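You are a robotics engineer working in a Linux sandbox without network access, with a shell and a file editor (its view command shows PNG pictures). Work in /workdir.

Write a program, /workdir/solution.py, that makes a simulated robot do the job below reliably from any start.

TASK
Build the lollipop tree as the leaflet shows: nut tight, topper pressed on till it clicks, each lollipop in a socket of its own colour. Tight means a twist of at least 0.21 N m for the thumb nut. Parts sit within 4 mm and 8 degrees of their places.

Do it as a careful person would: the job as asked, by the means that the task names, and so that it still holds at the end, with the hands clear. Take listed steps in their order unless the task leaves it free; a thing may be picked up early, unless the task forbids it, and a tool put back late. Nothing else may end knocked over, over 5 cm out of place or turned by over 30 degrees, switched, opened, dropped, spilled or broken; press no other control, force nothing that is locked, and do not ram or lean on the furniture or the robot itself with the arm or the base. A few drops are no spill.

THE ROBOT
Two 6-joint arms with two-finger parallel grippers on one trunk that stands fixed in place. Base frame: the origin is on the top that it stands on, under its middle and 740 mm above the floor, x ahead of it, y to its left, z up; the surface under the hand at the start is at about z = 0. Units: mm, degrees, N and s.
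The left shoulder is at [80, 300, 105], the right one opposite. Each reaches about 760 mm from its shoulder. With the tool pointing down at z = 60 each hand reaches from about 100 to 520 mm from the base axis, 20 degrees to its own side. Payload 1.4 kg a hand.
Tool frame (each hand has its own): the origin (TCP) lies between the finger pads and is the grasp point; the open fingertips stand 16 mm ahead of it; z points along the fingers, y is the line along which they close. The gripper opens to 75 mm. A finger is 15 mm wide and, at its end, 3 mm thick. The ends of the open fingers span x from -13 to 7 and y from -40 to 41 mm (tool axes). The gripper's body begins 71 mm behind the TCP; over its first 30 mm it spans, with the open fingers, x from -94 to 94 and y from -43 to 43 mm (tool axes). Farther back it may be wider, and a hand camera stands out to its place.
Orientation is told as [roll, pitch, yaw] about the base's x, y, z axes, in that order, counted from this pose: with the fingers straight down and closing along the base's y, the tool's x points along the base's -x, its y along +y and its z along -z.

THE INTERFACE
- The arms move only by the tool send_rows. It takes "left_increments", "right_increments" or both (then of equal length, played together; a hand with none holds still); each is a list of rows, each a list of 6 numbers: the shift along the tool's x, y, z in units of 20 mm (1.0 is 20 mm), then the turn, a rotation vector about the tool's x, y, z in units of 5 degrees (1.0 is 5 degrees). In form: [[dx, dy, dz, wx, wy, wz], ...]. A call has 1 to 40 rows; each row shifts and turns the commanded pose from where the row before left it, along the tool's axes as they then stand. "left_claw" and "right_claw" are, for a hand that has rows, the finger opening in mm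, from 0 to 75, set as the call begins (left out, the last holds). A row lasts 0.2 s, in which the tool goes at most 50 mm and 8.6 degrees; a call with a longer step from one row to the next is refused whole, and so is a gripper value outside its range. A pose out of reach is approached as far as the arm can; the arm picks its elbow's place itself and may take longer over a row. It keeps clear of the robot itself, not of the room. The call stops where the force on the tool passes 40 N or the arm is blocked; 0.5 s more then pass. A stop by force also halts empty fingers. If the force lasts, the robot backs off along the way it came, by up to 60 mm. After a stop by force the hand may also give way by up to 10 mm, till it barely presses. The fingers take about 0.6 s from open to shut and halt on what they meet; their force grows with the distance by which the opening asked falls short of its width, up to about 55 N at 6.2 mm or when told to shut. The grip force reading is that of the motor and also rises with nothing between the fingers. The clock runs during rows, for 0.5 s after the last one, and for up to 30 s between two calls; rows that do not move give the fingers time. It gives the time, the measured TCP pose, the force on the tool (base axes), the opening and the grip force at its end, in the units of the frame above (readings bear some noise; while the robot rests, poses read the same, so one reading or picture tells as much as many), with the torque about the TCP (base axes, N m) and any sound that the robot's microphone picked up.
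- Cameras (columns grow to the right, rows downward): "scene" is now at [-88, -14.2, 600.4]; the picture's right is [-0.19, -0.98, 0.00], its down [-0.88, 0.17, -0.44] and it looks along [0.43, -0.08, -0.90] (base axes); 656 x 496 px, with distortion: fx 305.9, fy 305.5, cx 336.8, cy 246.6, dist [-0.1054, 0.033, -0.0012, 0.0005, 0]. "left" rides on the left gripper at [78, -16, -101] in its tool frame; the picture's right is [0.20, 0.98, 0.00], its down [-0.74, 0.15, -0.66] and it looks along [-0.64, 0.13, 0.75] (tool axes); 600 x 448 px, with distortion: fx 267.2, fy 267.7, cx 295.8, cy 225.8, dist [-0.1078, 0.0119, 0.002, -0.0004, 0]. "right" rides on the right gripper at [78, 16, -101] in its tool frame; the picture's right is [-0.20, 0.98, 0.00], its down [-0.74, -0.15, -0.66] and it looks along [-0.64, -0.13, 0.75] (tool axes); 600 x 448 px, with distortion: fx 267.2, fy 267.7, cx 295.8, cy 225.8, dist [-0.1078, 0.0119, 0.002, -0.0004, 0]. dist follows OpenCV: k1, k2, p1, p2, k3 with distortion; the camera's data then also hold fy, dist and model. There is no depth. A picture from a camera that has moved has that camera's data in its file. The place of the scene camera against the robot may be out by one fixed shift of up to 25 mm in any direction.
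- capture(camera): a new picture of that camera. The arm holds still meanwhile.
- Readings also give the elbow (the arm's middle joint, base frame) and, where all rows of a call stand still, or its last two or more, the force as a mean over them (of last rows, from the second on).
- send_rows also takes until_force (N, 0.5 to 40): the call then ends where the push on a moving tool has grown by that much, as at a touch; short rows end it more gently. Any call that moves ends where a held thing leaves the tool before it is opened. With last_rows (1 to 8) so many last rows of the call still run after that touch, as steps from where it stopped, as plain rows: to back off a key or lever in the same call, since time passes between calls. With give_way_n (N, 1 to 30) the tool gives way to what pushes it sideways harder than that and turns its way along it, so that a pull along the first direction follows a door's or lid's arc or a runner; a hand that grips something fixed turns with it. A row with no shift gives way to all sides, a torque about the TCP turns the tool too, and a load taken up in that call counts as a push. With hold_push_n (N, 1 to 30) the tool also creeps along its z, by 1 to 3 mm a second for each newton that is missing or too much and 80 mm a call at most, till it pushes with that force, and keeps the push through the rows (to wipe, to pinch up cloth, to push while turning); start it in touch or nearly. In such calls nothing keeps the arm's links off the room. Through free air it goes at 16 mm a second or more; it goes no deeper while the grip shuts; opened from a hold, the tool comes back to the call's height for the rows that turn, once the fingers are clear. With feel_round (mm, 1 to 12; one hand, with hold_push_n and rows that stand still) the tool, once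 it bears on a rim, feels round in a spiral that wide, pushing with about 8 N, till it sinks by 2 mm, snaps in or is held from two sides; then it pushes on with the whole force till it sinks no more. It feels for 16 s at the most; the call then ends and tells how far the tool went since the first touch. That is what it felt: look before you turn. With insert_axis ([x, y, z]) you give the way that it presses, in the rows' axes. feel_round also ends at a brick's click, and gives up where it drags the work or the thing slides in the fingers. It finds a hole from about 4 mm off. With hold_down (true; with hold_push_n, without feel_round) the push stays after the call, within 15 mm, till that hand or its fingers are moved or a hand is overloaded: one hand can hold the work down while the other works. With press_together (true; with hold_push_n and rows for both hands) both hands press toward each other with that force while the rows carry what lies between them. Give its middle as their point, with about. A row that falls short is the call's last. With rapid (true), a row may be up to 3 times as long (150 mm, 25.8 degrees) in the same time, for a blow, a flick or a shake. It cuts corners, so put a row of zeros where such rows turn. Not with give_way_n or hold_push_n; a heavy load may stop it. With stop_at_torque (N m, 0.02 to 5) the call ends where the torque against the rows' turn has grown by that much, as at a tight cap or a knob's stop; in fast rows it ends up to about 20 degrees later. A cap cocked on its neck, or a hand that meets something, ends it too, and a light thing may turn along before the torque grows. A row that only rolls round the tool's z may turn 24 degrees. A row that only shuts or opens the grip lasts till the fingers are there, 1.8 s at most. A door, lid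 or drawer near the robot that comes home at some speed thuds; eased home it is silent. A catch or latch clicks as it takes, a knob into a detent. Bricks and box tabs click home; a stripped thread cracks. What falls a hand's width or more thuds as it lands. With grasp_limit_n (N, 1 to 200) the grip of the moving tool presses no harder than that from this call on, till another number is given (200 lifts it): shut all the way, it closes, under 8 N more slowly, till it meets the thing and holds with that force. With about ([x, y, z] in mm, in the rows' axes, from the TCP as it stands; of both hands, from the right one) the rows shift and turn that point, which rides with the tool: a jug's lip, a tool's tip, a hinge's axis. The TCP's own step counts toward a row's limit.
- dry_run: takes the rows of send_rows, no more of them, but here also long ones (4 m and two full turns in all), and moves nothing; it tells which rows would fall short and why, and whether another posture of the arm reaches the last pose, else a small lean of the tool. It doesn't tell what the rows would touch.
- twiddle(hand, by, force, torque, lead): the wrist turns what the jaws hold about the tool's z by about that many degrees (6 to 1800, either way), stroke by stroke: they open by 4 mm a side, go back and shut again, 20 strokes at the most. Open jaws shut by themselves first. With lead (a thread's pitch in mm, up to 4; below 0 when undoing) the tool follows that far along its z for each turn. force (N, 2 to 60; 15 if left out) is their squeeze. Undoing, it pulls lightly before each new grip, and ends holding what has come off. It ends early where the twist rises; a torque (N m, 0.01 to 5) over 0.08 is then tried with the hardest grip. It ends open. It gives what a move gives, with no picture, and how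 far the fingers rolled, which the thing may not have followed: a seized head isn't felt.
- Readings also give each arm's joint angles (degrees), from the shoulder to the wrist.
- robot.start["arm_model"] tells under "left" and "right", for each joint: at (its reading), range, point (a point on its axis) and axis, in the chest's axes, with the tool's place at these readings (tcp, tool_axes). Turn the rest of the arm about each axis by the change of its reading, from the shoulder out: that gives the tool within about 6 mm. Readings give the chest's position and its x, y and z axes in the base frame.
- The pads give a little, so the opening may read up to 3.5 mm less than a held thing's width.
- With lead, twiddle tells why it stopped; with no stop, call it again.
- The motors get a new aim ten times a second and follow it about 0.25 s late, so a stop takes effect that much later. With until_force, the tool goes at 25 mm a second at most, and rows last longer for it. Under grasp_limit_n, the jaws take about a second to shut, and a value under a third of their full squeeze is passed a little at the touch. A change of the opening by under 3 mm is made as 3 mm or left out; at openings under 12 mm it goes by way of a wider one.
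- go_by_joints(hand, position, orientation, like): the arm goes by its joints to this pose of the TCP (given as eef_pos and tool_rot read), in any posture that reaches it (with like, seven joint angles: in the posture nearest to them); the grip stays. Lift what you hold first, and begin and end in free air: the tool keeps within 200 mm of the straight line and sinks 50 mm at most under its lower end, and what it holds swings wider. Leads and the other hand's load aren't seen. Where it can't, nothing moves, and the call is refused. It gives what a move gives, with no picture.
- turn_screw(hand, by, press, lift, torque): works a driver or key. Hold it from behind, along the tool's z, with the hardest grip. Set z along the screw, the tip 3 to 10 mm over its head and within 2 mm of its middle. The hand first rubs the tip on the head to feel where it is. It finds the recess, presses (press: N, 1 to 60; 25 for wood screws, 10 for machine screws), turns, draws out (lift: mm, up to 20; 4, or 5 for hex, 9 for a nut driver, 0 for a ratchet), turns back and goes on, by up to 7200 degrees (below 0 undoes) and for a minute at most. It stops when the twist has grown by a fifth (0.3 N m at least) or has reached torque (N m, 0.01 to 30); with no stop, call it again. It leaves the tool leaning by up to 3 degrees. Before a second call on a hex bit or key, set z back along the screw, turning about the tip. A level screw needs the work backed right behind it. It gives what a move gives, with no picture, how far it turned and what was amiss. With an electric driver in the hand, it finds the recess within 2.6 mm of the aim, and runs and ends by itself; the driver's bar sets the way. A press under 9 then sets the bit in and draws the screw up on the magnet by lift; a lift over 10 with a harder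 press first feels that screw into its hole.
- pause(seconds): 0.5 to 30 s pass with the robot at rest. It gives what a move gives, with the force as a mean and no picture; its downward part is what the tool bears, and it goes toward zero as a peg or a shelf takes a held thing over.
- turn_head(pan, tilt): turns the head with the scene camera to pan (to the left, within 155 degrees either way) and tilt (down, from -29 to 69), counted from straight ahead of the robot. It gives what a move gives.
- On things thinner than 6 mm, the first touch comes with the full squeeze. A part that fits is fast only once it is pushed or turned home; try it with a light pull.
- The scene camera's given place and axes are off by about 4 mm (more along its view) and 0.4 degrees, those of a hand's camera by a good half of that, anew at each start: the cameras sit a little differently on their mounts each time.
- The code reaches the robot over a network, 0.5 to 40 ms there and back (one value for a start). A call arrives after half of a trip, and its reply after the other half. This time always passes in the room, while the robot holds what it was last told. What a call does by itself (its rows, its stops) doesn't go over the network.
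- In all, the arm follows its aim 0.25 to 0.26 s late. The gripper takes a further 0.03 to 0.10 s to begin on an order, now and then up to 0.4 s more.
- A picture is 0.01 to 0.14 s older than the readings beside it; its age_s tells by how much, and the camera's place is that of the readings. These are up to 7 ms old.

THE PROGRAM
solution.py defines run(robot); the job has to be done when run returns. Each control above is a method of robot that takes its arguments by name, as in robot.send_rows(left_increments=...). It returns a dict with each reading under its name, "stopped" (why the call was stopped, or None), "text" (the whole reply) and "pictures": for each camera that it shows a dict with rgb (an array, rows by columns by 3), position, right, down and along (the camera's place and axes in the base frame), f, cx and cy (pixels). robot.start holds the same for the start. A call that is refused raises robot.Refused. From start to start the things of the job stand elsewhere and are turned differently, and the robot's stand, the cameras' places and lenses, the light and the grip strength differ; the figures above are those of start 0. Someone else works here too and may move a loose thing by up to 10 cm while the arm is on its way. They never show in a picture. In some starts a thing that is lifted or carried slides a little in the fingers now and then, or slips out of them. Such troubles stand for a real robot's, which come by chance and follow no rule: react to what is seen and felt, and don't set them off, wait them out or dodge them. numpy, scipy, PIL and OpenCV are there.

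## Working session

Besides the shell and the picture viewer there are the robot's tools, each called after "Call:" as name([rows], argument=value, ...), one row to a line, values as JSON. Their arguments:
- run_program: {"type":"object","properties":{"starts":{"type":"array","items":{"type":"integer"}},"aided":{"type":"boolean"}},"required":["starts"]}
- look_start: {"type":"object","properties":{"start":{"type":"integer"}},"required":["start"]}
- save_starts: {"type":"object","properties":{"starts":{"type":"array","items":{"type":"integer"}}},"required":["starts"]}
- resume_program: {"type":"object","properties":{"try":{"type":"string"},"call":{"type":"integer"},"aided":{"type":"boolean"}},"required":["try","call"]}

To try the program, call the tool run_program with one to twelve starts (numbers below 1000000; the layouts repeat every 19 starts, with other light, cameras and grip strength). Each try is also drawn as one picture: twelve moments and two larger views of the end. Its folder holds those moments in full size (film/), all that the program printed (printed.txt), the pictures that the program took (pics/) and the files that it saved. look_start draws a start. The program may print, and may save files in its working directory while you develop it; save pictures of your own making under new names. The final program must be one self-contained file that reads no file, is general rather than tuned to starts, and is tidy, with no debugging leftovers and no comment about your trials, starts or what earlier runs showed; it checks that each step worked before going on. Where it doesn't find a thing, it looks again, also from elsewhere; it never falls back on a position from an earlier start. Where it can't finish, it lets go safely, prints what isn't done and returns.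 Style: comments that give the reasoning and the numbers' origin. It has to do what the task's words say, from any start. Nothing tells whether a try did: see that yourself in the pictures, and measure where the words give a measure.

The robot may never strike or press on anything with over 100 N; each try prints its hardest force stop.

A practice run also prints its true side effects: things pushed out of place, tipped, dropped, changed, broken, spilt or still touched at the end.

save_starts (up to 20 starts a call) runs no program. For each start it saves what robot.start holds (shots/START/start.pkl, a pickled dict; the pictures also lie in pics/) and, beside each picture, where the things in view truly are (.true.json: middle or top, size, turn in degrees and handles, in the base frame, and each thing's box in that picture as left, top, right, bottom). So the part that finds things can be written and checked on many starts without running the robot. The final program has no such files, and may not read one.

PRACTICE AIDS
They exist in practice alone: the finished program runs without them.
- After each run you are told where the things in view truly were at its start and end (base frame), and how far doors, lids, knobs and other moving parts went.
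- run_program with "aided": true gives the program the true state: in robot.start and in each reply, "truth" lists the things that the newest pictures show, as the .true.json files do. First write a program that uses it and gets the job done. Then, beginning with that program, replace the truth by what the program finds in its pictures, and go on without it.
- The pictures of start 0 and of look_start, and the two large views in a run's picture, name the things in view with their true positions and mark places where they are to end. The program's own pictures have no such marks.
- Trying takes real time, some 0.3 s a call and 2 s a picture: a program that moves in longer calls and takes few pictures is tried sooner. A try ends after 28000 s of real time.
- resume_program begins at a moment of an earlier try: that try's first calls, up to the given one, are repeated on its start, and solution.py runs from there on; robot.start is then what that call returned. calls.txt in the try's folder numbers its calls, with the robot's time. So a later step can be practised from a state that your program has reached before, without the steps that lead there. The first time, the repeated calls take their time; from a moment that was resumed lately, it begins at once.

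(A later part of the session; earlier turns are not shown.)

```bash
cd /workdir && cat dev/e15.py; cut -c1-250 runs/049_*/log.txt; cut -c1-250 runs/029_*/log.txt | head -20; cat dev/e13.py /tmp/t33.py /tmp/t29.py /tmp/t34.py
```

```text
def experiment(robot, w):
    if w is None:
        w = Job(robot); w.survey(); ck(w, 'survey')
    w.play = 12; w.searched = None; w.failed = []
    for a in w.arms: a.width = 0; a.aim = a.read
    thing = [t for t in w.things if wedged_in(t, w.things)][0]; rack = wedged_in(thing, w.things); self = w
    arm = w.arms[0]
    way = to_hole(thing, rack); along = rack.pose[:3, 0] * np.sign(way @ rack.pose[:3, 0])
    entry = thing.place + thing.axis * (RACK_TOP - thing.place[2]) / thing.axis[2]
    end = rack.solids[0].half[0] - (entry - rack.place) @ along
    log('way', way, end)
    ROLL = 8
    best = []
    for s in (1, -1):
        # the fingertips' middle
        down = Rotation.from_rotvec(np.cross(Z, along) * ROLL, degrees=True).apply(-Z)
        tips = frame(entry + along * (end - 30) + way - (way @ along) * along + 0 * Z, down, s * np.cross(Z, along)) @ turn(1, -10)
        pose = shift(1.0 * Z) @ tips @ shift(-FINGERTIP)
        best.append((Space(arm, self.known([thing, rack]), 75).way_gap(shift([0 * Z, 40 * Z, 80 * Z]) @ pose[None, None])[0], pose))
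    log('gaps', [b[0] for b in best])
    pose = max(best, key=lambda b: b[0])[1]
    arm.claw(75); w.reach(arm, shift(80 * Z) @ pose); snap(arm)
    arm.line(shift(8 * Z) @ pose); arm.settle(pose, FINGERTIP); snap(arm)
    o = arm.partner
    q, eyes = w.viewpoints(o, [entry + 20 * Z], (150, 260), (8, 35), [])
    sc = np.abs(unit(eyes - entry) @ rack.pose[:3, 1]); log('watch', len(q), sc.max() if len(q) else 0)
    if len(q): w.travel(o, q[sc.argmax()]); snap(o)
    for op in (66, 58, 50, 44, 38, 33, 28, 24, 20, 16):
        aim = shift((0, 0, 0)) @ pose
        pose_k = shift(along * (66 - max(op, 26)) * 0.4 - Z * (66 - max(op, 26)) * 0.07) @ pose
        stopped = arm.play([forward(arm.joints(pose_k), arm.side)] * 3, op)
        snap(arm); snap(o)
        log('op', op, stopped, arm.opening, arm.reply[arm.name + '_grip_force'], (arm.pose - pose)[:3, 3], arm.force, tru(robot, thing.name, thing.place))
    arm.claw(60); snap(arm); snap(o); log('open', tru(robot, thing.name, thing.place))
    arm.way_back = shift(80 * Z) @ arm.pose, 60; arm.back_out(); snap(arm); snap(o)
    w.park()
60 way [13.3 -0.3  0. ] 37.21
60 gaps [np.float64(12.089270253257482), np.float64(12.332473588144637)]
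66 watch 11 0.88
71 op 66 None 66.0 0.0 [-0.7  0.6 -1.5] [-1.  -0.8  0.3] (array([348., 326.,  51.]), 108.0, 0)
74 op 58 None 57.9 0.1 [ 2.3  0.7 -2. ] [-1.2 -0.5 -0.9] (array([348., 326.,  51.]), 108.0, 0)
77 op 50 None 50.4 0.6 [ 5.3  1.8 -1. ] [-2.8 -0.5 -2.6] (array([351., 331.,  51.]), 113.0, 5)
80 op 44 None 44.4 0.1 [ 7.9  1.6 -2.4] [-1.   0.5  0.7] (array([353., 340.,  51.]), 106.0, 11)
83 op 38 None 38.4 0.1 [11.3  2.  -2.4] [ 0.2 -0.6  0.7] (array([356., 343.,  49.]), 98.0, 19)
86 op 33 None 33.6 0.0 [13.5  1.7 -1.9] [-0.9 -0.1  0.3] (array([358., 347.,  48.]), 100.0, 23)
89 op 28 None 28.5 0.1 [15.2  1.2 -2. ] [-0.7  0.2  0.9] (array([358., 350.,  47.]), 94.0, 27)
92 op 24 None 24.6 0.0 [16.9  1.1 -1.5] [-1.1 -0.5  1.1] (array([360., 352.,  46.]), 92.0, 31)
95 op 20 stopped in row 2 (left hand): the force on the tool passed its limit at 40 N (the readings are from after the stop); the commanded pose is now the measured one 22.2 20.6 [22.5  1.2  0.3] [-0.5  0.7 -0.6] (array([362., 348.,  45.]), 105.0, 35
98 op 16 None 21.9 52.6 [18.4  4.1  0.1] [-0.5  4.5  4.1] (array([356., 350.,  44.]), 110.0, 41)
101 open (array([356., 348.,  41.]), 111.0, 41)
60 score -0.43 6 [ 0.5  0.7 -0.4] [-0.3 -0.4 -0.9] 12.43
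63 0.91 [-1.4 -4.7 -1.8]
68 2500 3 [-68.9 -26.1   0.2] [ 0.6 -0.5 -0.6] 3.43 [ 0.   0.1  0.1 -0.1 -1.   0. ]
76 stopped in row 6 (left hand): the force on the tool passed its limit at 43 N (the readings are from after the stop); the commanded pose is now the measured one 23.32 [-0.2 -0.2  2. ] [12.6 -0.9 -8.2 -0.4  2.7 -0.4]
78 None 24.6
82 6.04 None 36.5 [-1.6  0.  -3. ] 24.6 [0.6 0.5 3.6] [268.5 312.7  52.9] (array([366., 340.,  89.]), 127.0, 16)
def experiment(robot, w):
    if w is None:
        w = Job(robot); w.survey(); ck(w, 'survey')
    w.play = 12; w.searched = None; w.failed = []
    for a in w.arms: a.width = 0; a.aim = a.read
    for t in list(w.things):
        r = wedged_in(t, w.things)
        if r:
            log('rack', r.place, bearing(r.pose[:3, 0]))
            w.work_loose(t, r)
    w.park()
exec(open('/workdir/dev/lib.py').read())
fs=sum([sorted(glob.glob(f'/workdir/runs/{r}_start0/pics/*left.png'))[:n] for r,n in ((sys.argv[1],16),)],[])
tile([label(cv2.resize(cv2.imread(f)[60:220,230:390,::-1],None,fx=2.2,fy=2.2,interpolation=cv2.INTER_CUBIC),f[14:17]+f[29:]) for f in fs],4)
exec(open('/workdir/dev/lib.py').read())
fs=sorted(glob.glob(f'/workdir/runs/{sys.argv[1]}_start0/pics/*.png'))[:16]
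tile([label(cv2.resize(cv2.imread(f)[...,::-1],None,fx=.6,fy=.6),f[30:]) for f in fs],4)
exec(open('/workdir/dev/lib.py').read())
fs=sorted(glob.glob(f'/workdir/runs/{sys.argv[1]}_start0/pics/*{sys.argv[2]}.png'))[:16]
a,b,c,d,z=eval(sys.argv[3]) if len(sys.argv)>3 else (0,448,0,600,.6)
tile([label(cv2.resize(cv2.imread(f)[a:b,c:d,::-1],None,fx=z,fy=z,interpolation=cv2.INTER_CUBIC),f[29:]) for f in fs],4)
```

```bash
cd /workdir; ls; ls src dev; wc -l src/*.py; cat dev/hook.py; cat dev/full.py; cat dev/e13.py
```

```text
dev
pics
runs
shots
solution.py
src
start0
dev:
build.sh
calls.py
det.py
dims.py
dry.py
e1.py
e10.py
e11.py
e12.py
e13.py
e14.py
e15.py
e2.py
e3.py
e4.py
e5.py
e6.py
e7.py
e8.py
e9.py
exp_survey.py
full.py
hook.py
lib.py
mock.py
mont.py
old
sub.py

src:
00_head.py
10_geometry.py
20_shapes.py
30_arm.py
40_camera.py
50_parts.py
60_fitting.py
65_finding.py
68_calibration.py
70_workplace.py
75_planning.py
80_handling.py
85_building.py
90_job.py
    11 src/00_head.py
   190 src/10_geometry.py
   152 src/20_shapes.py
   329 src/30_arm.py
   115 src/40_camera.py
    83 src/50_parts.py
   164 src/60_fitting.py
   363 src/65_finding.py
   138 src/68_calibration.py
   223 src/70_workplace.py
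   144 src/75_planning.py
   344 src/80_handling.py
   350 src/85_building.py
   160 src/90_job.py
  2766 total


# ---- dev only ----
import pickle as _pk, time as _tm, os as _os, traceback as _tb
np.set_printoptions(linewidth=200, suppress=True, precision=1)
_CAP, _BAD = [6000, 9], [0]
class Spy:
    def __init__(s, robot):
        s._r = robot; s.start = robot.start; s.Refused = robot.Refused; s.n = 0; s.log = [('start', {}, s._lite(robot.start))]; s.truth = {}; s.t0=_tm.time(); s._see(robot.start)
    def _see(s, r):
        if r.get('truth'): s.truth = r['truth']
    def _lite(s, r):
        r = dict(r)
        if r.get('pictures'): r['pictures'] = {k: {a: b for a, b in p.items() if a != 'rgb'} for k, p in r['pictures'].items()}
        return r
    def __getattr__(s, name):
        if name.startswith('_'): raise AttributeError(name)
        def call(**kw):
            if _tm.time() - s.t0 > _CAP[0] or _BAD[0] > _CAP[1]: raise KeyboardInterrupt('dev cap')
            r = getattr(s._r, name)(**kw); s.n += 1; s.log.append((name, kw, s._lite(r))); s._see(r)
            return r
        return call
    def dump(s): _pk.dump(s.log, open('log.pkl', 'wb'))
class _P(_pk.Pickler):
    def persistent_id(s, o):
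        if isinstance(o, Spy): return 'robot'
        if isinstance(o, type) and globals().get(o.__name__) is o and o.__name__ not in ('Rotation',): return o.__name__
Arm.girth = 0.0; View.links = []
def ck_load(f, robot=None):
    class U(_pk.Unpickler):
        def persistent_load(s, n): return robot if n == 'robot' else globals()[n]
    import gzip
    w = U(open(f, 'rb')).load(); w.head.arms = w.arms; w.arms[0].partner, w.arms[1].partner = w.arms[::-1]; return w
def ck(w, name):
    r = w.head.robot; w.dev = None; f = f'ck_{r.n}_{name}.pkl'; cal = getattr(w, 'calibration', None)
    if cal: del w.calibration
    _P(open(f, 'wb')).dump(w)
    log(f, 'clock', round(max(a.reply['clock'] for a in w.arms)), 'real', round(_tm.time() - r.t0))
def _resume(robot):
    if robot.start.get('clock', 0) == 0 and 'left_eef_pos' in robot.start and not _os.path.exists('/workdir/dev/resume.txt'): return None
    f = open('/workdir/dev/resume.txt').read().strip(); w = ck_load('/workdir/runs/' + f, robot); robot.n = int(f.split('ck_')[1].split('_')[0]); return w
def run(robot):
    robot = Spy(robot); _R.append(robot)
    try: experiment(robot, _resume(robot))
    except KeyboardInterrupt: print('dev cap')
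    except Exception: print(_tb.format_exc()[-500:])
    finally: robot.dump()
_R = []
def log(*a): _BAD[0] += a[0] == 'TROUBLE'; print(_R[0].n if _R else '', *[round(float(x), 2) if isinstance(x, (float, np.floating)) else x for x in a], file=open('log.txt', 'a'))
def tru(robot, name, near):
    c = [t for t in robot.truth if t['name'] == name]
    t = min(c, key=lambda t: norm(np.array(t['centre']) - near)) if c else None
    return t and (np.array(t['centre']), t.get('yaw'), t.get('tilt'))
def extra(arm): return [l for l in arm.reply['text'].split('\n') if l and not l.startswith(('left_', 'right_', 'clock', 'chest', 'head')) and 'allow a turn' not in l]
def dump(w, name, *a):
    w.dev = a; r = w.head.robot; cal = w.__dict__.pop('calibration', None); _P(open(f'ck_{r.n}_{name}.pkl', 'wb')).dump(w)
def experiment(robot, w):
    import resource
    main(robot); log('end', round(_tm.time() - robot.t0), 'cpu', round(_tm.process_time()), 'rss', resource.getrusage(0).ru_maxrss // 1000)
def experiment(robot, w):
    if w is None:
        w = Job(robot); w.survey(); ck(w, 'survey')
    w.play = 12; w.searched = None; w.failed = []
    for a in w.arms: a.width = 0; a.aim = a.read
    for t in list(w.things):
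        r = wedged_in(t, w.things)
        if r:
            log('rack', r.place, bearing(r.pose[:3, 0]))
            w.work_loose(t, r)
    w.park()
```

```bash
cd /workdir; cat src/00_head.py src/10_geometry.py src/20_shapes.py src/30_arm.py
```

```text
"""Builds the lollipop tree."""

from itertools import combinations, product

import cv2
import numpy as np
from scipy import ndimage
from scipy.sparse import csr_matrix
from scipy.spatial.transform import Rotation

cv2.setNumThreads(1)


# ----------------------------------------------------------------------------------------------
# Geometry
# ----------------------------------------------------------------------------------------------

X, Y, Z = np.eye(3)
RNG = np.random.default_rng(0)


def unit(v):
    v = np.asarray(v, float)
    return v / np.maximum(np.linalg.norm(v, axis=-1, keepdims=True), 1e-12)


def norm(v):
    return np.linalg.norm(v, axis=-1)


def angle(a, b):
    return np.degrees(np.arccos(np.clip(np.sum(unit(a) * unit(b), -1), -1, 1)))


def heading(degrees):
    """Level unit vectors at these angles from the base's x."""
    a = np.radians(degrees)
    return np.stack([np.cos(a), np.sin(a), np.zeros_like(a)], -1)


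def bearing(v):
    return np.degrees(np.arctan2(v[..., 1], v[..., 0]))


def square_to(axis):
    """Two unit vectors that make a right-handed frame with this axis."""
    u = unit(np.cross(Y if abs(axis[1]) < 0.9 else Z, axis))
    return u, np.cross(axis, u)


def turn(axis, degrees):
    """Poses (4 x 4) that turn about axis 0, 1 or 2; an array of angles gives an array of poses."""
    a = np.radians(np.asarray(degrees, float))
    i, j = (axis + 1) % 3, (axis + 2) % 3
    T = np.zeros(a.shape + (4, 4))
    T[..., axis, axis] = T[..., 3, 3] = 1
    T[..., i, i] = T[..., j, j] = np.cos(a)
    T[..., j, i] = np.sin(a)
    T[..., i, j] = -T[..., j, i]
    return T


def shift(p):
    p = np.asarray(p, float)
    T = np.broadcast_to(np.eye(4), p.shape[:-1] + (4, 4)).copy()
    T[..., :3, 3] = p
    return T


def frame(origin, z, x_like):
    """Poses with this origin and z, whose x lies as near to x_like as it can."""
    z = unit(z)
    y = unit(np.cross(z, x_like))
    origin, y, z = np.broadcast_arrays(np.asarray(origin, float), y, z)
    T = shift(origin)
    T[..., :3, :3] = np.stack([np.cross(y, z), y, z], -1)
    return T


def inverse(T):
    out = T.copy()
    out[..., :3, :3] = np.swapaxes(T[..., :3, :3], -1, -2)
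    out[..., :3, 3] = -np.einsum("...ji,...j->...i", T[..., :3, :3], T[..., :3, 3])
    return out


def carry(T, points):
    """Points (n x 3) given in the frames T, in the frame that T is given in."""
    return np.asarray(points, float) @ np.swapaxes(T[..., :3, :3], -1, -2) + T[..., None, :3, 3]


def pose_of(step):
    """A shift (mm) and a rotation vector (degrees) as a pose."""
    T = shift(step[:3])
    T[:3, :3] = Rotation.from_rotvec(step[3:], degrees=True).as_matrix()
    return T


def mounted_about(T, step):
    """A pose shifted along the base's axes and turned about them, through its own origin."""
    return shift(T[:3, 3]) @ pose_of(step) @ shift(-T[:3, 3]) @ T


def step_of(T):
    return np.r_[T[:3, 3], Rotation.from_matrix(T[:3, :3]).as_rotvec(degrees=True)]


def between(A, B, mm=10.0, degrees=4.0):
    """Poses on the straight way from A (left out) to B, no farther apart than told."""
    step = step_of(inverse(A) @ B)
    n = max(1, int(np.ceil(max(norm(step[:3]) / mm, norm(step[3:]) / degrees))))
    return np.array([A @ pose_of(step * (i + 1) / n) for i in range(n)])


def least_squares(residuals, x, steps=8):
    """Gauss-Newton with numerical slopes; gives the solution and its covariance."""
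    x = np.array(x, float)
    for _ in range(steps):
        r = residuals(x)
        J = np.stack([(residuals(x + d) - r) / 1e-3 for d in np.eye(len(x)) * 1e-3], 1)
        covariance = np.linalg.inv(J.T @ J + 1e-9 * np.eye(len(x)))
        change = covariance @ (J.T @ r)
        x -= change
        if np.abs(change).max() < 3e-3:
            break
    return x, covariance


# ----------------------------------------------------------------------------------------------
# Kinematics
# ----------------------------------------------------------------------------------------------

# The six joints in right-handed angles: base yaw, shoulder, elbow, wrist pitch, wrist swing, roll.
# Axes, offsets and ranges are those of robot.start["arm_model"]; side is +1 left, -1 right.
JOINT_AXES = (2, 1, 1, 1, 0, 2)
LINKS = ((20, 0, 105), (0, 0, 264), (-60, 0, 245), (0, 0, 74.1), (0, 0, 0), (44, 0, 166.3))
JOINT_LOW = np.array([-148.0, -88, 15, -88, -88, -118])  # with the elbow at 14 the arm is straight
JOINT_HIGH = np.array([148.0, 118, 175, 88, 88, 118])
TOOL_DOWN = np.diag([-1.0, 1, -1, 1])

# Weight (N) at the middle of each link from the upper arm on, as usual for an arm of this size.
# Under it the gears bend (degrees per N m) and take up their play (degrees) unseen by the motors;
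# both were fitted to hand camera pictures over the whole workspace.
LINK_WEIGHTS = (0, 14, 10, 4.4, 3.9, 6.9)
GEAR_BEND = np.array([0, 0.04, 0.08, 0.18, 0.2, 0])
GEAR_PLAY = np.array([0, 0, 0, 0.13, 0.13, 0.08])
YAW_PLAY = 0.1


def arm_foot(side):
    return np.array([60.0, 300 * side, 0])


def chain(q, side):
    """The frames of the six joints and of the tool, for any array of joint angles."""
    q = np.asarray(q, float)
    T, frames = shift(arm_foot(side)), []
    for k, (axis, link) in enumerate(zip(JOINT_AXES, LINKS)):
        T = T @ turn(axis, q[..., k])
        frames.append(T)
        T = T @ shift(link)
    return frames + [T]


def forward(q, side):
    return chain(q, side)[-1]


def backward(T, side):
    """Joint angles (elbow up) for any array of tool poses; where the arm is too short, it is stretched toward them."""
    wrist = (T @ shift(-np.array(LINKS[5])))[..., :3, 3] - arm_foot(side)
    yaw = bearing(wrist)
    M = turn(2, -yaw) @ T
    lean = np.degrees(np.arctan2(M[..., 0, 2], M[..., 2, 2])) % 360
    swing = -np.degrees(np.arcsin(np.clip(M[..., 1, 2], -1, 1)))
    roll = bearing((turn(0, -swing) @ turn(1, -lean) @ M)[..., :3, 0])
    out = norm(wrist[..., :2]) - LINKS[0][0] - LINKS[3][2] * np.sin(np.radians(lean))
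    up = wrist[..., 2] - LINKS[0][2] - LINKS[3][2] * np.cos(np.radians(lean))
    upper, fore = LINKS[1][2], norm(LINKS[2])
    bend = np.arccos(np.clip((out**2 + up**2 - upper**2 - fore**2) / (2 * upper * fore), -1, 1))
    shoulder = np.degrees(np.arctan2(out, up) - np.arctan2(fore * np.sin(bend), upper + fore * np.cos(bend)))
    elbow = np.degrees(bend + np.arctan2(-LINKS[2][0], LINKS[2][2]))
    return np.stack([yaw, shoulder, elbow, lean - shoulder - elbow, swing, roll], -1)


def sag(q, side):
    """How far the links hang off the motors' angles under their own weight."""
    frames = chain(q, side)
    places = [F[..., :3, 3] for F in frames]
    middles = [(a + b) / 2 for a, b in zip(places[:5], places[1:6])]
    middles.append((frames[5] @ shift([5, 0, 80]))[..., :3, 3])
    torque = np.stack([
        sum(np.sum(np.cross(middles[k] - places[j], -Z) * frames[j][..., :3, axis], -1) * LINK_WEIGHTS[k]
            for k in range(j, 6)) for j, axis in enumerate(JOINT_AXES)], -1) / 1000
    return GEAR_BEND * torque + GEAR_PLAY * np.tanh(torque / 0.03)


def read_pose(reply, name):
    """The tool's pose as the motors tell it."""
    roll, pitch, yaw = reply[name + "_tool_rot"]
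    return shift(reply[name + "_eef_pos"]) @ turn(2, yaw) @ turn(1, pitch) @ turn(0, roll) @ TOOL_DOWN


# ----------------------------------------------------------------------------------------------
# Shapes, for keeping clear of things and for knowing them in pictures
# ----------------------------------------------------------------------------------------------

class Solid:
    """A box with rounded upright edges (radius) and a rounded skin (skin), given by its middle.

    That one form covers blocks, rods and balls, and with a radius that grows by flare toward its
    top, cones. corners are points whose hull is the shape.
    """

    def __init__(self, pose, half, radius, skin, colour, corners=None, flare=0.0):
        self.pose, self.half, self.radius, self.skin = pose, np.array(half, float), radius, skin
        self.colour, self.corners, self.flare = colour, corners, flare
        self.extent = self.half + skin + (radius + abs(flare)) * (X + Y)

    def distance(self, points):
        """From points in the thing's frame; below zero inside."""
        local = (points - self.pose[:3, 3]) @ self.pose[:3, :3]
        x, y, z = np.moveaxis(np.abs(local) - self.half, -1, 0)
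        out = np.hypot(np.maximum(x, 0), np.maximum(y, 0)) + np.minimum(np.maximum(x, y), 0) - self.radius
        if self.flare:
            out = out - self.flare * np.clip(local[..., 2] / self.half[2], -1, 1)
        return np.hypot(np.maximum(out, 0), np.maximum(z, 0)) + np.minimum(np.maximum(out, z), 0) - self.skin


def ring(radius, z, n=48):
    return heading(np.arange(n) * 360 / n) * radius + Z * z


def ball(middle, radius, colour=None):
    return Solid(shift(middle), (0, 0, 0), 0, radius, colour)


def rod(a, b, radius, colour=None, radius_b=None):
    """A cylinder from a to b, or with radius_b a cone."""
    a, b = np.array(a, float), np.array(b, float)
    radius_b, half = radius_b or radius, norm(b - a) / 2
    pose = frame((a + b) / 2, b - a, square_to(unit(b - a))[0])
    corners = carry(pose, np.r_[ring(radius, -half), ring(radius_b, half)])
    return Solid(pose, (0, 0, half), (radius + radius_b) / 2, 0, colour, corners, (radius_b - radius) / 2)


def block(pose, size, colour=None):
    half = np.array(size) / 2
    return Solid(pose, half, 0, 0, colour, carry(pose, half * list(product((-1, 1), repeat=3))))


class Thing:
    """Solids that move together. kind says what it is; pose is None while its place isn't known."""

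    def __init__(self, kind, solids, pose=None, colour=None, name=None):
        self.kind, self.solids, self.pose, self.colour, self.name = kind, solids, pose, colour, name or kind

    @property
    def place(self):
        return self.pose[:3, 3]

    @property
    def axis(self):
        return self.pose[:3, 2]

    def at(self, pose):
        return Thing(self.kind, self.solids, pose, self.colour, self.name)

    def distance(self, points):
        local = (points - self.place) @ self.pose[:3, :3]
        return np.min([solid.distance(local) for solid in self.solids], 0)

    def bounds(self):
        poses = self.pose @ np.array([solid.pose for solid in self.solids])
        reach = np.einsum("nij,nj->ni", np.abs(poses[:, :3, :3]), [solid.extent for solid in self.solids])
        return (poses[:, :3, 3] - reach).min(0), (poses[:, :3, 3] + reach).max(0)


class Obstacles:
    """Things to keep clear of."""

    FAR = 25.0  # gaps wider than this aren't told apart

    def __init__(self, things):
        self.things = [(thing, *thing.bounds()) for thing in things]

    def gap(self, middles, radii):
        """The least gap to any thing, for each of n sets of balls (n x m x 3)."""
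        least = np.full(len(middles), self.FAR)
        if not len(middles):
            return least
        reach = np.broadcast_to(radii, middles.shape[:2])
        low = (middles - reach[..., None]).min(0) - self.FAR
        high = (middles + reach[..., None]).max(0) + self.FAR
        for thing, a, b in self.things:
            columns = np.flatnonzero(((low < b) & (high > a)).all(1))
            if len(columns):
                p, r = middles[:, columns], reach[:, columns]
                near = np.nonzero(np.maximum(a - p, p - b).max(-1) < r + self.FAR)
                np.minimum.at(least, near[0], thing.distance(p[near]) - r[near])
        return least

    def hide(self, eyes, point):
        """For each eye, whether something stands between it and the point."""
        way = np.r_[np.arange(0.01, 0.4, 0.015), np.arange(0.4, 0.95, 0.04)]
        return self.gap(point + (eyes - point)[:, None] * way[:, None], 0.0) < 2


# The hand in its tool frame, traced from pictures of it. A finger is a wedge: at each z it reaches
# from the x given here to x = 6.5, with this thickness.
FINGER = ((15.5, -5, 2.5), (8, -9.5, 4.5), (0, -15, 6), (-9, -21, 8), (-20, -31, 11), (-33, -42, 16),
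          (-48, -66, 21), (-62, -94, 24))
FINGERTIP = 15.5 * Z


def hand_balls(opening, side):
    """Balls (x, y, z, radius) that cover the hand, the camera first."""
    balls = [(76, -16 * side, -100, 17)] + [(x, -0.15 * x * side, -110, 10) for x in (0, 25, 50)]  # camera, bracket
    for z, x, thick in FINGER:
        r = thick / 2
        row = np.linspace(x + r, 6.5 - r, 2 + int((6.5 - x) / max(7, 1.4 * thick)))
        balls += [(x, s * (opening / 2 + r), min(z, 15.5 - r), r) for x in row for s in (-1, 1)]
    balls += [(x, y, -82, 14) for x in np.linspace(-82, -6, 6) for y in (-29, 29)]  # the body's sides
    balls += [(x, 0, -82, 14) for x in (-57, -32, -6)]
    balls += [(-87, y, z, 10) for y in np.linspace(-34, 34, 6) for z in (-68, -83)]  # its back
    balls += [(-44, 0, z, 31) for z in (-112, -140, -170)]  # motors
    return np.array(balls, float)


# Balls on the links, by the joint frame that they ride in: upper arm and elbow, forearm, wrist and its motor.
LINK_BALLS = ((1, [(0, 0, 150, 48), (0, 0, 205, 50), (0, 0, 264, 56)]),
              (2, [(-60, 0, z, 42) for z in (25, 80, 135, 190, 245)]),
              (3, [(0, 0, 30, 42), (0, 0, 74, 42), (-60, 0, 74, 41)]))


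def arm_balls(q, side, hand):
    """Middles (n x m x 3) and radii of the balls on the links and of these balls on the tool."""
    frames = chain(q, side)
    groups = [(frames[k], np.array(balls, float)) for k, balls in LINK_BALLS] + [(frames[6], hand)]
    return (np.concatenate([carry(F, balls[:, :3]) for F, balls in groups], -2),
            np.concatenate([balls[:, 3] for _, balls in groups]))


def trunk(feet, pad):
    """The mast with the head, and each arm's plate and first joint.

    The controller keeps the hands about 12 mm off their hulls; pad allows for that.
    """
    mast = [rod(0 * Z, 50 * Z, 53 + pad / 2), rod(50 * Z, 90 * Z, 38 + pad / 2), rod(50 * Z, 560 * Z, 22 + pad),
            ball((-40, 0, 590), 100)]
    pedestal = [block(np.eye(4), np.array([74, length, 2 * height]) + 2 * pad) for length, height in ((202, 10), (140, 35))]
    pedestal.append(rod(0 * Z, 140 * Z, 58 + pad))
    return [Thing("trunk", mast, np.eye(4))] + [Thing("trunk", pedestal, shift(foot)) for foot in feet]


# ----------------------------------------------------------------------------------------------
# Moving an arm
# ----------------------------------------------------------------------------------------------

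class Trouble(Exception):
    """A step can't go on as it is."""


class NoWay(Trouble):
    """An arm is shut in, or its goal is."""


class Barred(Trouble):
    """The controller stopped a hand short of the robot's own body; nothing was touched."""


# About how far the hand goes (mm) for one degree of each joint.
LEVERS = np.array([8.0, 8, 7, 4.5, 3.5, 2.2])
# N m for each radian by which a joint is kept from its aim, as its readings show when it presses.
STIFFNESS = np.array([80.0, 80, 80, 10, 10, 10])
< truncated lines 376-393 >
...es q are those that the motors read."""

    def __init__(self, robot, name):
        self.robot, self.name, self.side = robot, name, 1 if name == "left" else -1
        self.forget()
        self.partner = None  # the other arm
        self.yaw_way = 0.0
        self.girth = 0.0  # added to the links' radii once they have touched something
        self.load, self.width = None, 0.0  # the thing held, posed in the tool frame, and its width between the pads
        self.way_back = None  # while the hand is in a tight place: the pose and opening with which it came in
        self.q = backward(read_pose(robot.start, name), self.side)
        self.note(robot.start)
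        self.aim = self.read

    def correct(self, errors):
        """Takes the truth less what is given: for the joints, the camera's pose, the foot's place and lean."""
        self.zeros, self.mount = errors[:6], errors[6:12]
        self.stand = shift(arm_foot(self.side)) @ pose_of(np.r_[errors[12:], 0]) @ shift(-arm_foot(self.side))
        self.foot = arm_foot(self.side) + errors[12:15] * [1, 1, 0]

    def forget(self):
        self.correct(np.zeros(17))
        self.doubt = 0.07  # error per mm of reach: 4 degrees, until the errors are known

    def note(self, reply):
        self.reply, self.read = reply, read_pose(reply, self.name)
        q = backward(self.read, self.side)
        if abs(q[0] - self.q[0]) > 0.2:
            self.yaw_way = np.sign(q[0] - self.q[0])
        self.q, self.opening = q, reply[self.name + "_opening"]
        self.force, self.torque = (np.array(reply[self.name + key]) for key in ("_wrist_force", "_wrist_torque"))

    def hang(self, q):
        """What sag and the base joint's play add to the read angles."""
        return sag(q, self.side) - [YAW_PLAY * self.yaw_way, 0, 0, 0, 0, 0]

    def tool(self, q):
        return self.stand @ forward(q + self.zeros + self.hang(q), self.side)

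    @property
    def pose(self):
        return self.tool(self.q)

    @property
    def held(self):
        """The held thing, posed in the base frame."""
        return self.load.at(self.pose @ self.load.pose)

    def joints(self, poses):
        q = backward(inverse(self.stand) @ poses, self.side) - self.zeros
        return q - self.hang(q)

    def balls(self, q, hand):
        middles, radii = arm_balls(q + self.zeros + self.hang(q), self.side, hand)
        radii[:-len(hand)] += self.girth
        return carry(self.stand, middles), radii + self.doubt * norm(middles - self.foot)

    def links(self):
        """The arm up to its wrist, as a thing that hides others."""
        middles, radii = arm_balls(self.q, self.side, np.zeros((0, 4)))
        return Thing("links", [rod(self.foot, self.foot + 190 * Z, 45), *map(ball, middles, 0.9 * radii)], np.eye(4))

    def as_seen(self):
        middles, radii = self.balls(self.q, hand_balls(self.opening, self.side))
        return Thing("arm", list(map(ball, middles, radii)), np.eye(4), name=self.name)

    def as_thing(self, q=None):
        """The arm in a few balls, with room to spare."""
        middles, radii = self.balls(self.q if q is None else q, hand_balls(self.opening, self.side))
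        kept = []
        for middle, radius in zip(middles, np.maximum(radii, 25)):
            if all(norm(middle - other) > 25 for other, _ in kept):
                kept.append((middle, radius + 22))  # the controller halts an arm that far from the other
        return Thing("arm", [ball(*one) for one in kept], np.eye(4))

    def play(self, aims, claw=None):
        """Sends the commanded pose through these aims; tells why it was stopped, if it was."""
        for first in range(0, len(aims), 40):
            part = np.array(aims[first:first + 40])
            steps = inverse(np.concatenate([self.aim[None], part[:-1]])) @ part
            call = {self.name + "_increments": [(step_of(s) / [20, 20, 20, 5, 5, 5]).tolist() for s in steps]}
            if claw is not None:
                call[self.name + "_claw"] = float(np.clip(claw, 0, 75))
            try:
                self.note(self.robot.send_rows(**call))
            except self.robot.Refused as refusal:
                raise Trouble(f"a move was refused: {refusal}")
            stopped = self.reply["stopped"] or (BARRED if "out of reach" in self.reply["text"] else None)
            self.aim = self.read if stopped else part[-1]
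            if self.reply["stopped"]:  # the robot then sets both commanded poses to the measured ones
                self.partner.note(self.reply)
                self.partner.aim = self.partner.read
            # The pads give 3.5 mm at the most.
            if self.load and (self.opening < max(1, self.width - 6) or "left the tool" in (stopped or "")):
                lost, self.load = self.load, None
                raise Trouble(f"the {lost.name} slipped out of the fingers")
            if "leant" in self.reply["text"]:  # no force is read for a link, so nothing stops it but this
                self.girth = min(self.girth + 6, 12)
                stopped = stopped or "the arm leant on something"
            if stopped:
                return stopped
        return None

    def claw(self, opening):
        return self.play([self.aim] * 2, opening)

    def sweep(self, stations, speed=1.0):
        """Goes through these joint angles, easing in and out at each so that no corner is cut."""
        aims, a = [], backward(self.aim, self.side)
        for b in stations:
            way = forward(a + (b - a) * np.linspace(0, 1, 101)[:, None], self.side)
            turned = np.degrees(norm(Rotation.from_matrix((inverse(way[:-1]) @ way[1:])[:, :3, :3]).as_rotvec()))
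            # Full speed is 40 mm or 7.5 degrees a row, safely under the limits of 50 and 8.6.
            rows = np.r_[0, np.cumsum(np.maximum(norm(np.diff(way[:, :3, 3], axis=0)) / 40, turned / 7.5) + 1e-6)]
            n = int(np.ceil(rows[-1] / speed)) + 3
            pace = np.minimum(1, np.minimum(np.arange(n) + 1, n - np.arange(n)) / 4)
            share = np.interp(np.cumsum(pace) / pace.sum() * rows[-1], rows, np.linspace(0, 1, 101))
            aims += list(forward(a + (b - a) * share[:, None], self.side))
            a = b
        stopped = self.play(aims + aims[-1:])
        if norm((self.aim - self.read)[:3, 3]) > 10:  # in free air the tool rests within 5 mm of its aim
            self.aim = self.read
        return stopped

    def line(self, pose, mm=12.0, keep_lag=False):
        """Goes straight to a pose. With keep_lag the aim stays as far ahead of the tool as it is."""
        q = self.joints(pose)
        goal = forward(q, self.side) @ (inverse(self.read) @ self.aim if keep_lag else np.eye(4))
        aims = between(self.aim, goal, mm, mm / 3)
        if spare(np.concatenate([[q], backward(aims, self.side)]), 0.1).min() < -2:
            raise Trouble("a straight move leaves the arm's reach")
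        stopped = self.play([*aims, goal])
        if stopped is BARRED and norm(self.pose[:3, 3] - pose[:3, 3]) > 4:
            raise Barred(BARRED)
        return None if stopped is BARRED else stopped

    def follow(self, poses):
        """Goes through poses that lie a row apart, as far as the joints' ranges allow."""
        aims = forward(np.clip(self.joints(np.array([*poses, poses[-1]])), JOINT_LOW, JOINT_HIGH), self.side)
        return self.play([*between(self.aim, aims[0], 6, 3), *aims[1:]])

    @property
    def presses(self):
        """Whether the hand presses on something. In free air the joints' friction reads as 6 N at the most."""
        return norm(self.force) > 8

    def settle(self, pose, point=(0, 0, 0), within=0.6):
        """Takes up the joints' lag, till this point of the tool reads as where the pose puts it.

        That lag then stays in the commanded pose, so that moves from here start without it.
        Tells whether the hand got there without meeting something.
        """
        for tries_left in range(4, -1, -1):
            off = norm(carry(pose, [point]) - carry(self.pose, [point]))[0]
            there = off < within and norm(step_of(inverse(pose) @ self.pose)[3:]) < 1
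            if there or not tries_left or self.presses or self.line(pose, 4, True):
                break
        if off > 2.5 and self.presses:
            return False
        self.aim = self.read
        return True

    def back_out(self):
        """Takes the hand straight back out of a tight place, opening it first if it holds nothing."""
        if self.way_back:
            (pose, opening), self.way_back = self.way_back, None
            if not self.load and self.opening < opening - 2:
                self.line(self.pose)  # it stops pressing, so that it doesn't jump as the fingers open
                self.claw(opening)
            self.line(pose, 8 if self.load else 12)

    def lead(self, q, force, points):
        """By how much each joint's aim has to lead to press with a force (N, base axes) at points.

        The wrist is far softer than the arm, so an aim straight beyond the work would push askew.
        """
        torques = [np.sum(np.cross(points - F[..., :3, 3], force) * F[..., :3, axis], -1)
                   for F, axis in zip(chain(q, self.side), JOINT_AXES)]
        return np.degrees(np.stack(torques, -1) / 1000 / STIFFNESS)

    def press(self, rest, force, point):
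        """Presses with a force at a point of the tool, over what it does with the aim rest."""
        q = backward(rest, self.side) + self.lead(self.q, force, carry(self.read, [point])[0])
        aim = forward(np.clip(q, JOINT_LOW, JOINT_HIGH), self.side)
        return self.play([*between(self.aim, aim, 8, 2), aim, aim])


class Space:
    """Where an arm, with this opening and this load, is clear of the table and of these things."""

    TABLE_BONUS = 3.0  # the table's height is known better than any thing's place

    def __init__(self, arm, things, opening=None, load=None):
        self.arm, self.obstacles = arm, Obstacles(things)
        self.hand = hand_balls(arm.opening if opening is None else opening, arm.side)
        if load is not None:
            self.hand = np.r_[self.hand, load_balls(load)]
        self.barred = []  # postures that the controller wouldn't go through

    def gap(self, q):
        if not len(q):
            return np.zeros(0)
        middles, radii = self.arm.balls(q, self.hand)
        table = (middles[..., 2] - radii).min(1) + self.TABLE_BONUS
        # The controller keeps the camera well off the own upper arm, and lets the fingers come nearer.
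        hand = slice(-len(self.hand), None, 4)
        own = norm(middles[:, hand, None] - middles[:, None, :3]) - radii[..., hand, None] - radii[..., None, :3]
        own = np.minimum(own.min((1, 2)) + 15, own[:, 0].min(1) - 26)
        return np.min([self.obstacles.gap(middles, radii), table, own], 0)

    def way_gap(self, ways, wanted=True):
        """The least gap along each way (any array of lists of poses); -99 where the arm can't follow it.

        Near a joint's limit, less of the gap is counted: there the tool can't be steered freely.
        """
        q = self.arm.joints(ways)
        left = spare(q).min(-1)
        gap, good = np.full(left.shape, -99.0), (left > 1.5) & wanted
        for step in np.moveaxis(q, -2, 0):
            gap[good] = np.minimum(np.where(gap[good] > -99, gap[good], 3 * left[good]), self.gap(step[good]))
            good = good & (gap > -3)
        return gap

    def route(self, goal):
        """Stations from the present posture to the goal: straight, or by two random trees.

        It keeps 14 mm off all things, which covers the arm's lag; where that finds no way, 6.
        """
        ends = np.array([np.clip(self.arm.q, JOINT_LOW, JOINT_HIGH), goal])
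        end_gaps, end_spare = self.gap(ends), min(2.0, spare(ends).min() - 0.1)

        def free(a, b, margin):
            q = a + (b - a) * np.linspace(0, 1, 2 + int(norm((b - a) * LEVERS) / 12))[:, None]
            # The ends may lie close to things; the margin grows from what they have.
            wanted = (end_gaps - 1 + 0.08 * norm((q[:, None] - ends) * LEVERS)).min(1)
            for place in self.barred:
                if norm((q - place) * LEVERS).min() < min(160, 0.8 * norm((ends - place) * LEVERS).min()):
                    return False
            return (spare(q) >= end_spare).all() and (self.gap(q) >= np.minimum(margin, wanted)).all()

        if free(*ends, 14):
            return [goal]
        trees = [[[ends[0]]], [[ends[1]]]]
        for attempt, margin in enumerate([14] * 1200 + [6] * 1200):
            own, other = trees[attempt % 2], trees[1 - attempt % 2]
            toward = own[RNG.integers(len(own))][-1] + RNG.normal(size=6) / LEVERS * RNG.choice([40, 100, 220])
            toward[1] -= RNG.uniform(0, 15)  # a raised shoulder is clear of most things
            branch = min(own, key=lambda path: norm((path[-1] - toward) * LEVERS))
            if not free(branch[-1], toward, margin):
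                continue
            own.append(branch + [toward])
            nearest = min(other, key=lambda path: norm((path[-1] - toward) * LEVERS))
            if free(toward, nearest[-1], margin):
                path = (own[-1] + nearest[::-1])[::1 if own is trees[0] else -1]
                stations, i = [], 0
                while i < len(path) - 1:
                    i = next(j for j in range(len(path) - 1, i, -1) if j == i + 1 or free(path[i], path[j], margin))
                    stations.append(path[i])
                return stations
        raise NoWay("no clear way for the arm")

    def go(self, goal):
        """Takes the arm to a posture. Where the controller bars the way, it goes back and round that place."""
        start, speed = self.arm.q, 0.6 if self.arm.load else 1.0  # the slower pace keeps a load from creeping
        for _ in range(3):
            stopped = self.arm.sweep(self.route(goal), speed)
            if stopped is not BARRED or norm((self.arm.q - goal) * LEVERS) < 40:
                break
            place = self.arm.q
            self.arm.sweep(self.route(start), speed)
            self.barred.append(place)
        if stopped:
            raise Trouble(stopped if stopped is BARRED else "the arm met something on its way")


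def load_balls(load):
    """Balls (in the tool frame) that cover a held thing."""
    balls = []
    for solid in load.solids:
        length, r = solid.half[2], solid.extent[0]
        if solid.skin:
            local = [(0, 0, 0, r)]
        elif r < 8:
            local = [(0, 0, z, r) for z in np.linspace(r - length, length - r, 2 + int(length / 4))]
        else:
            local = [(*p, 2) for z in np.linspace(2 - length, length - 2, 1 + int(length / 4))
                     for p in ring(r - 2, z, 6 + int(r / 2))] + [(0, 0, 2 - length, 2)]
        local = np.array(local, float)
        balls.append(np.c_[carry(load.pose @ solid.pose, local[:, :3]), local[:, 3]])
    return np.concatenate(balls)
```

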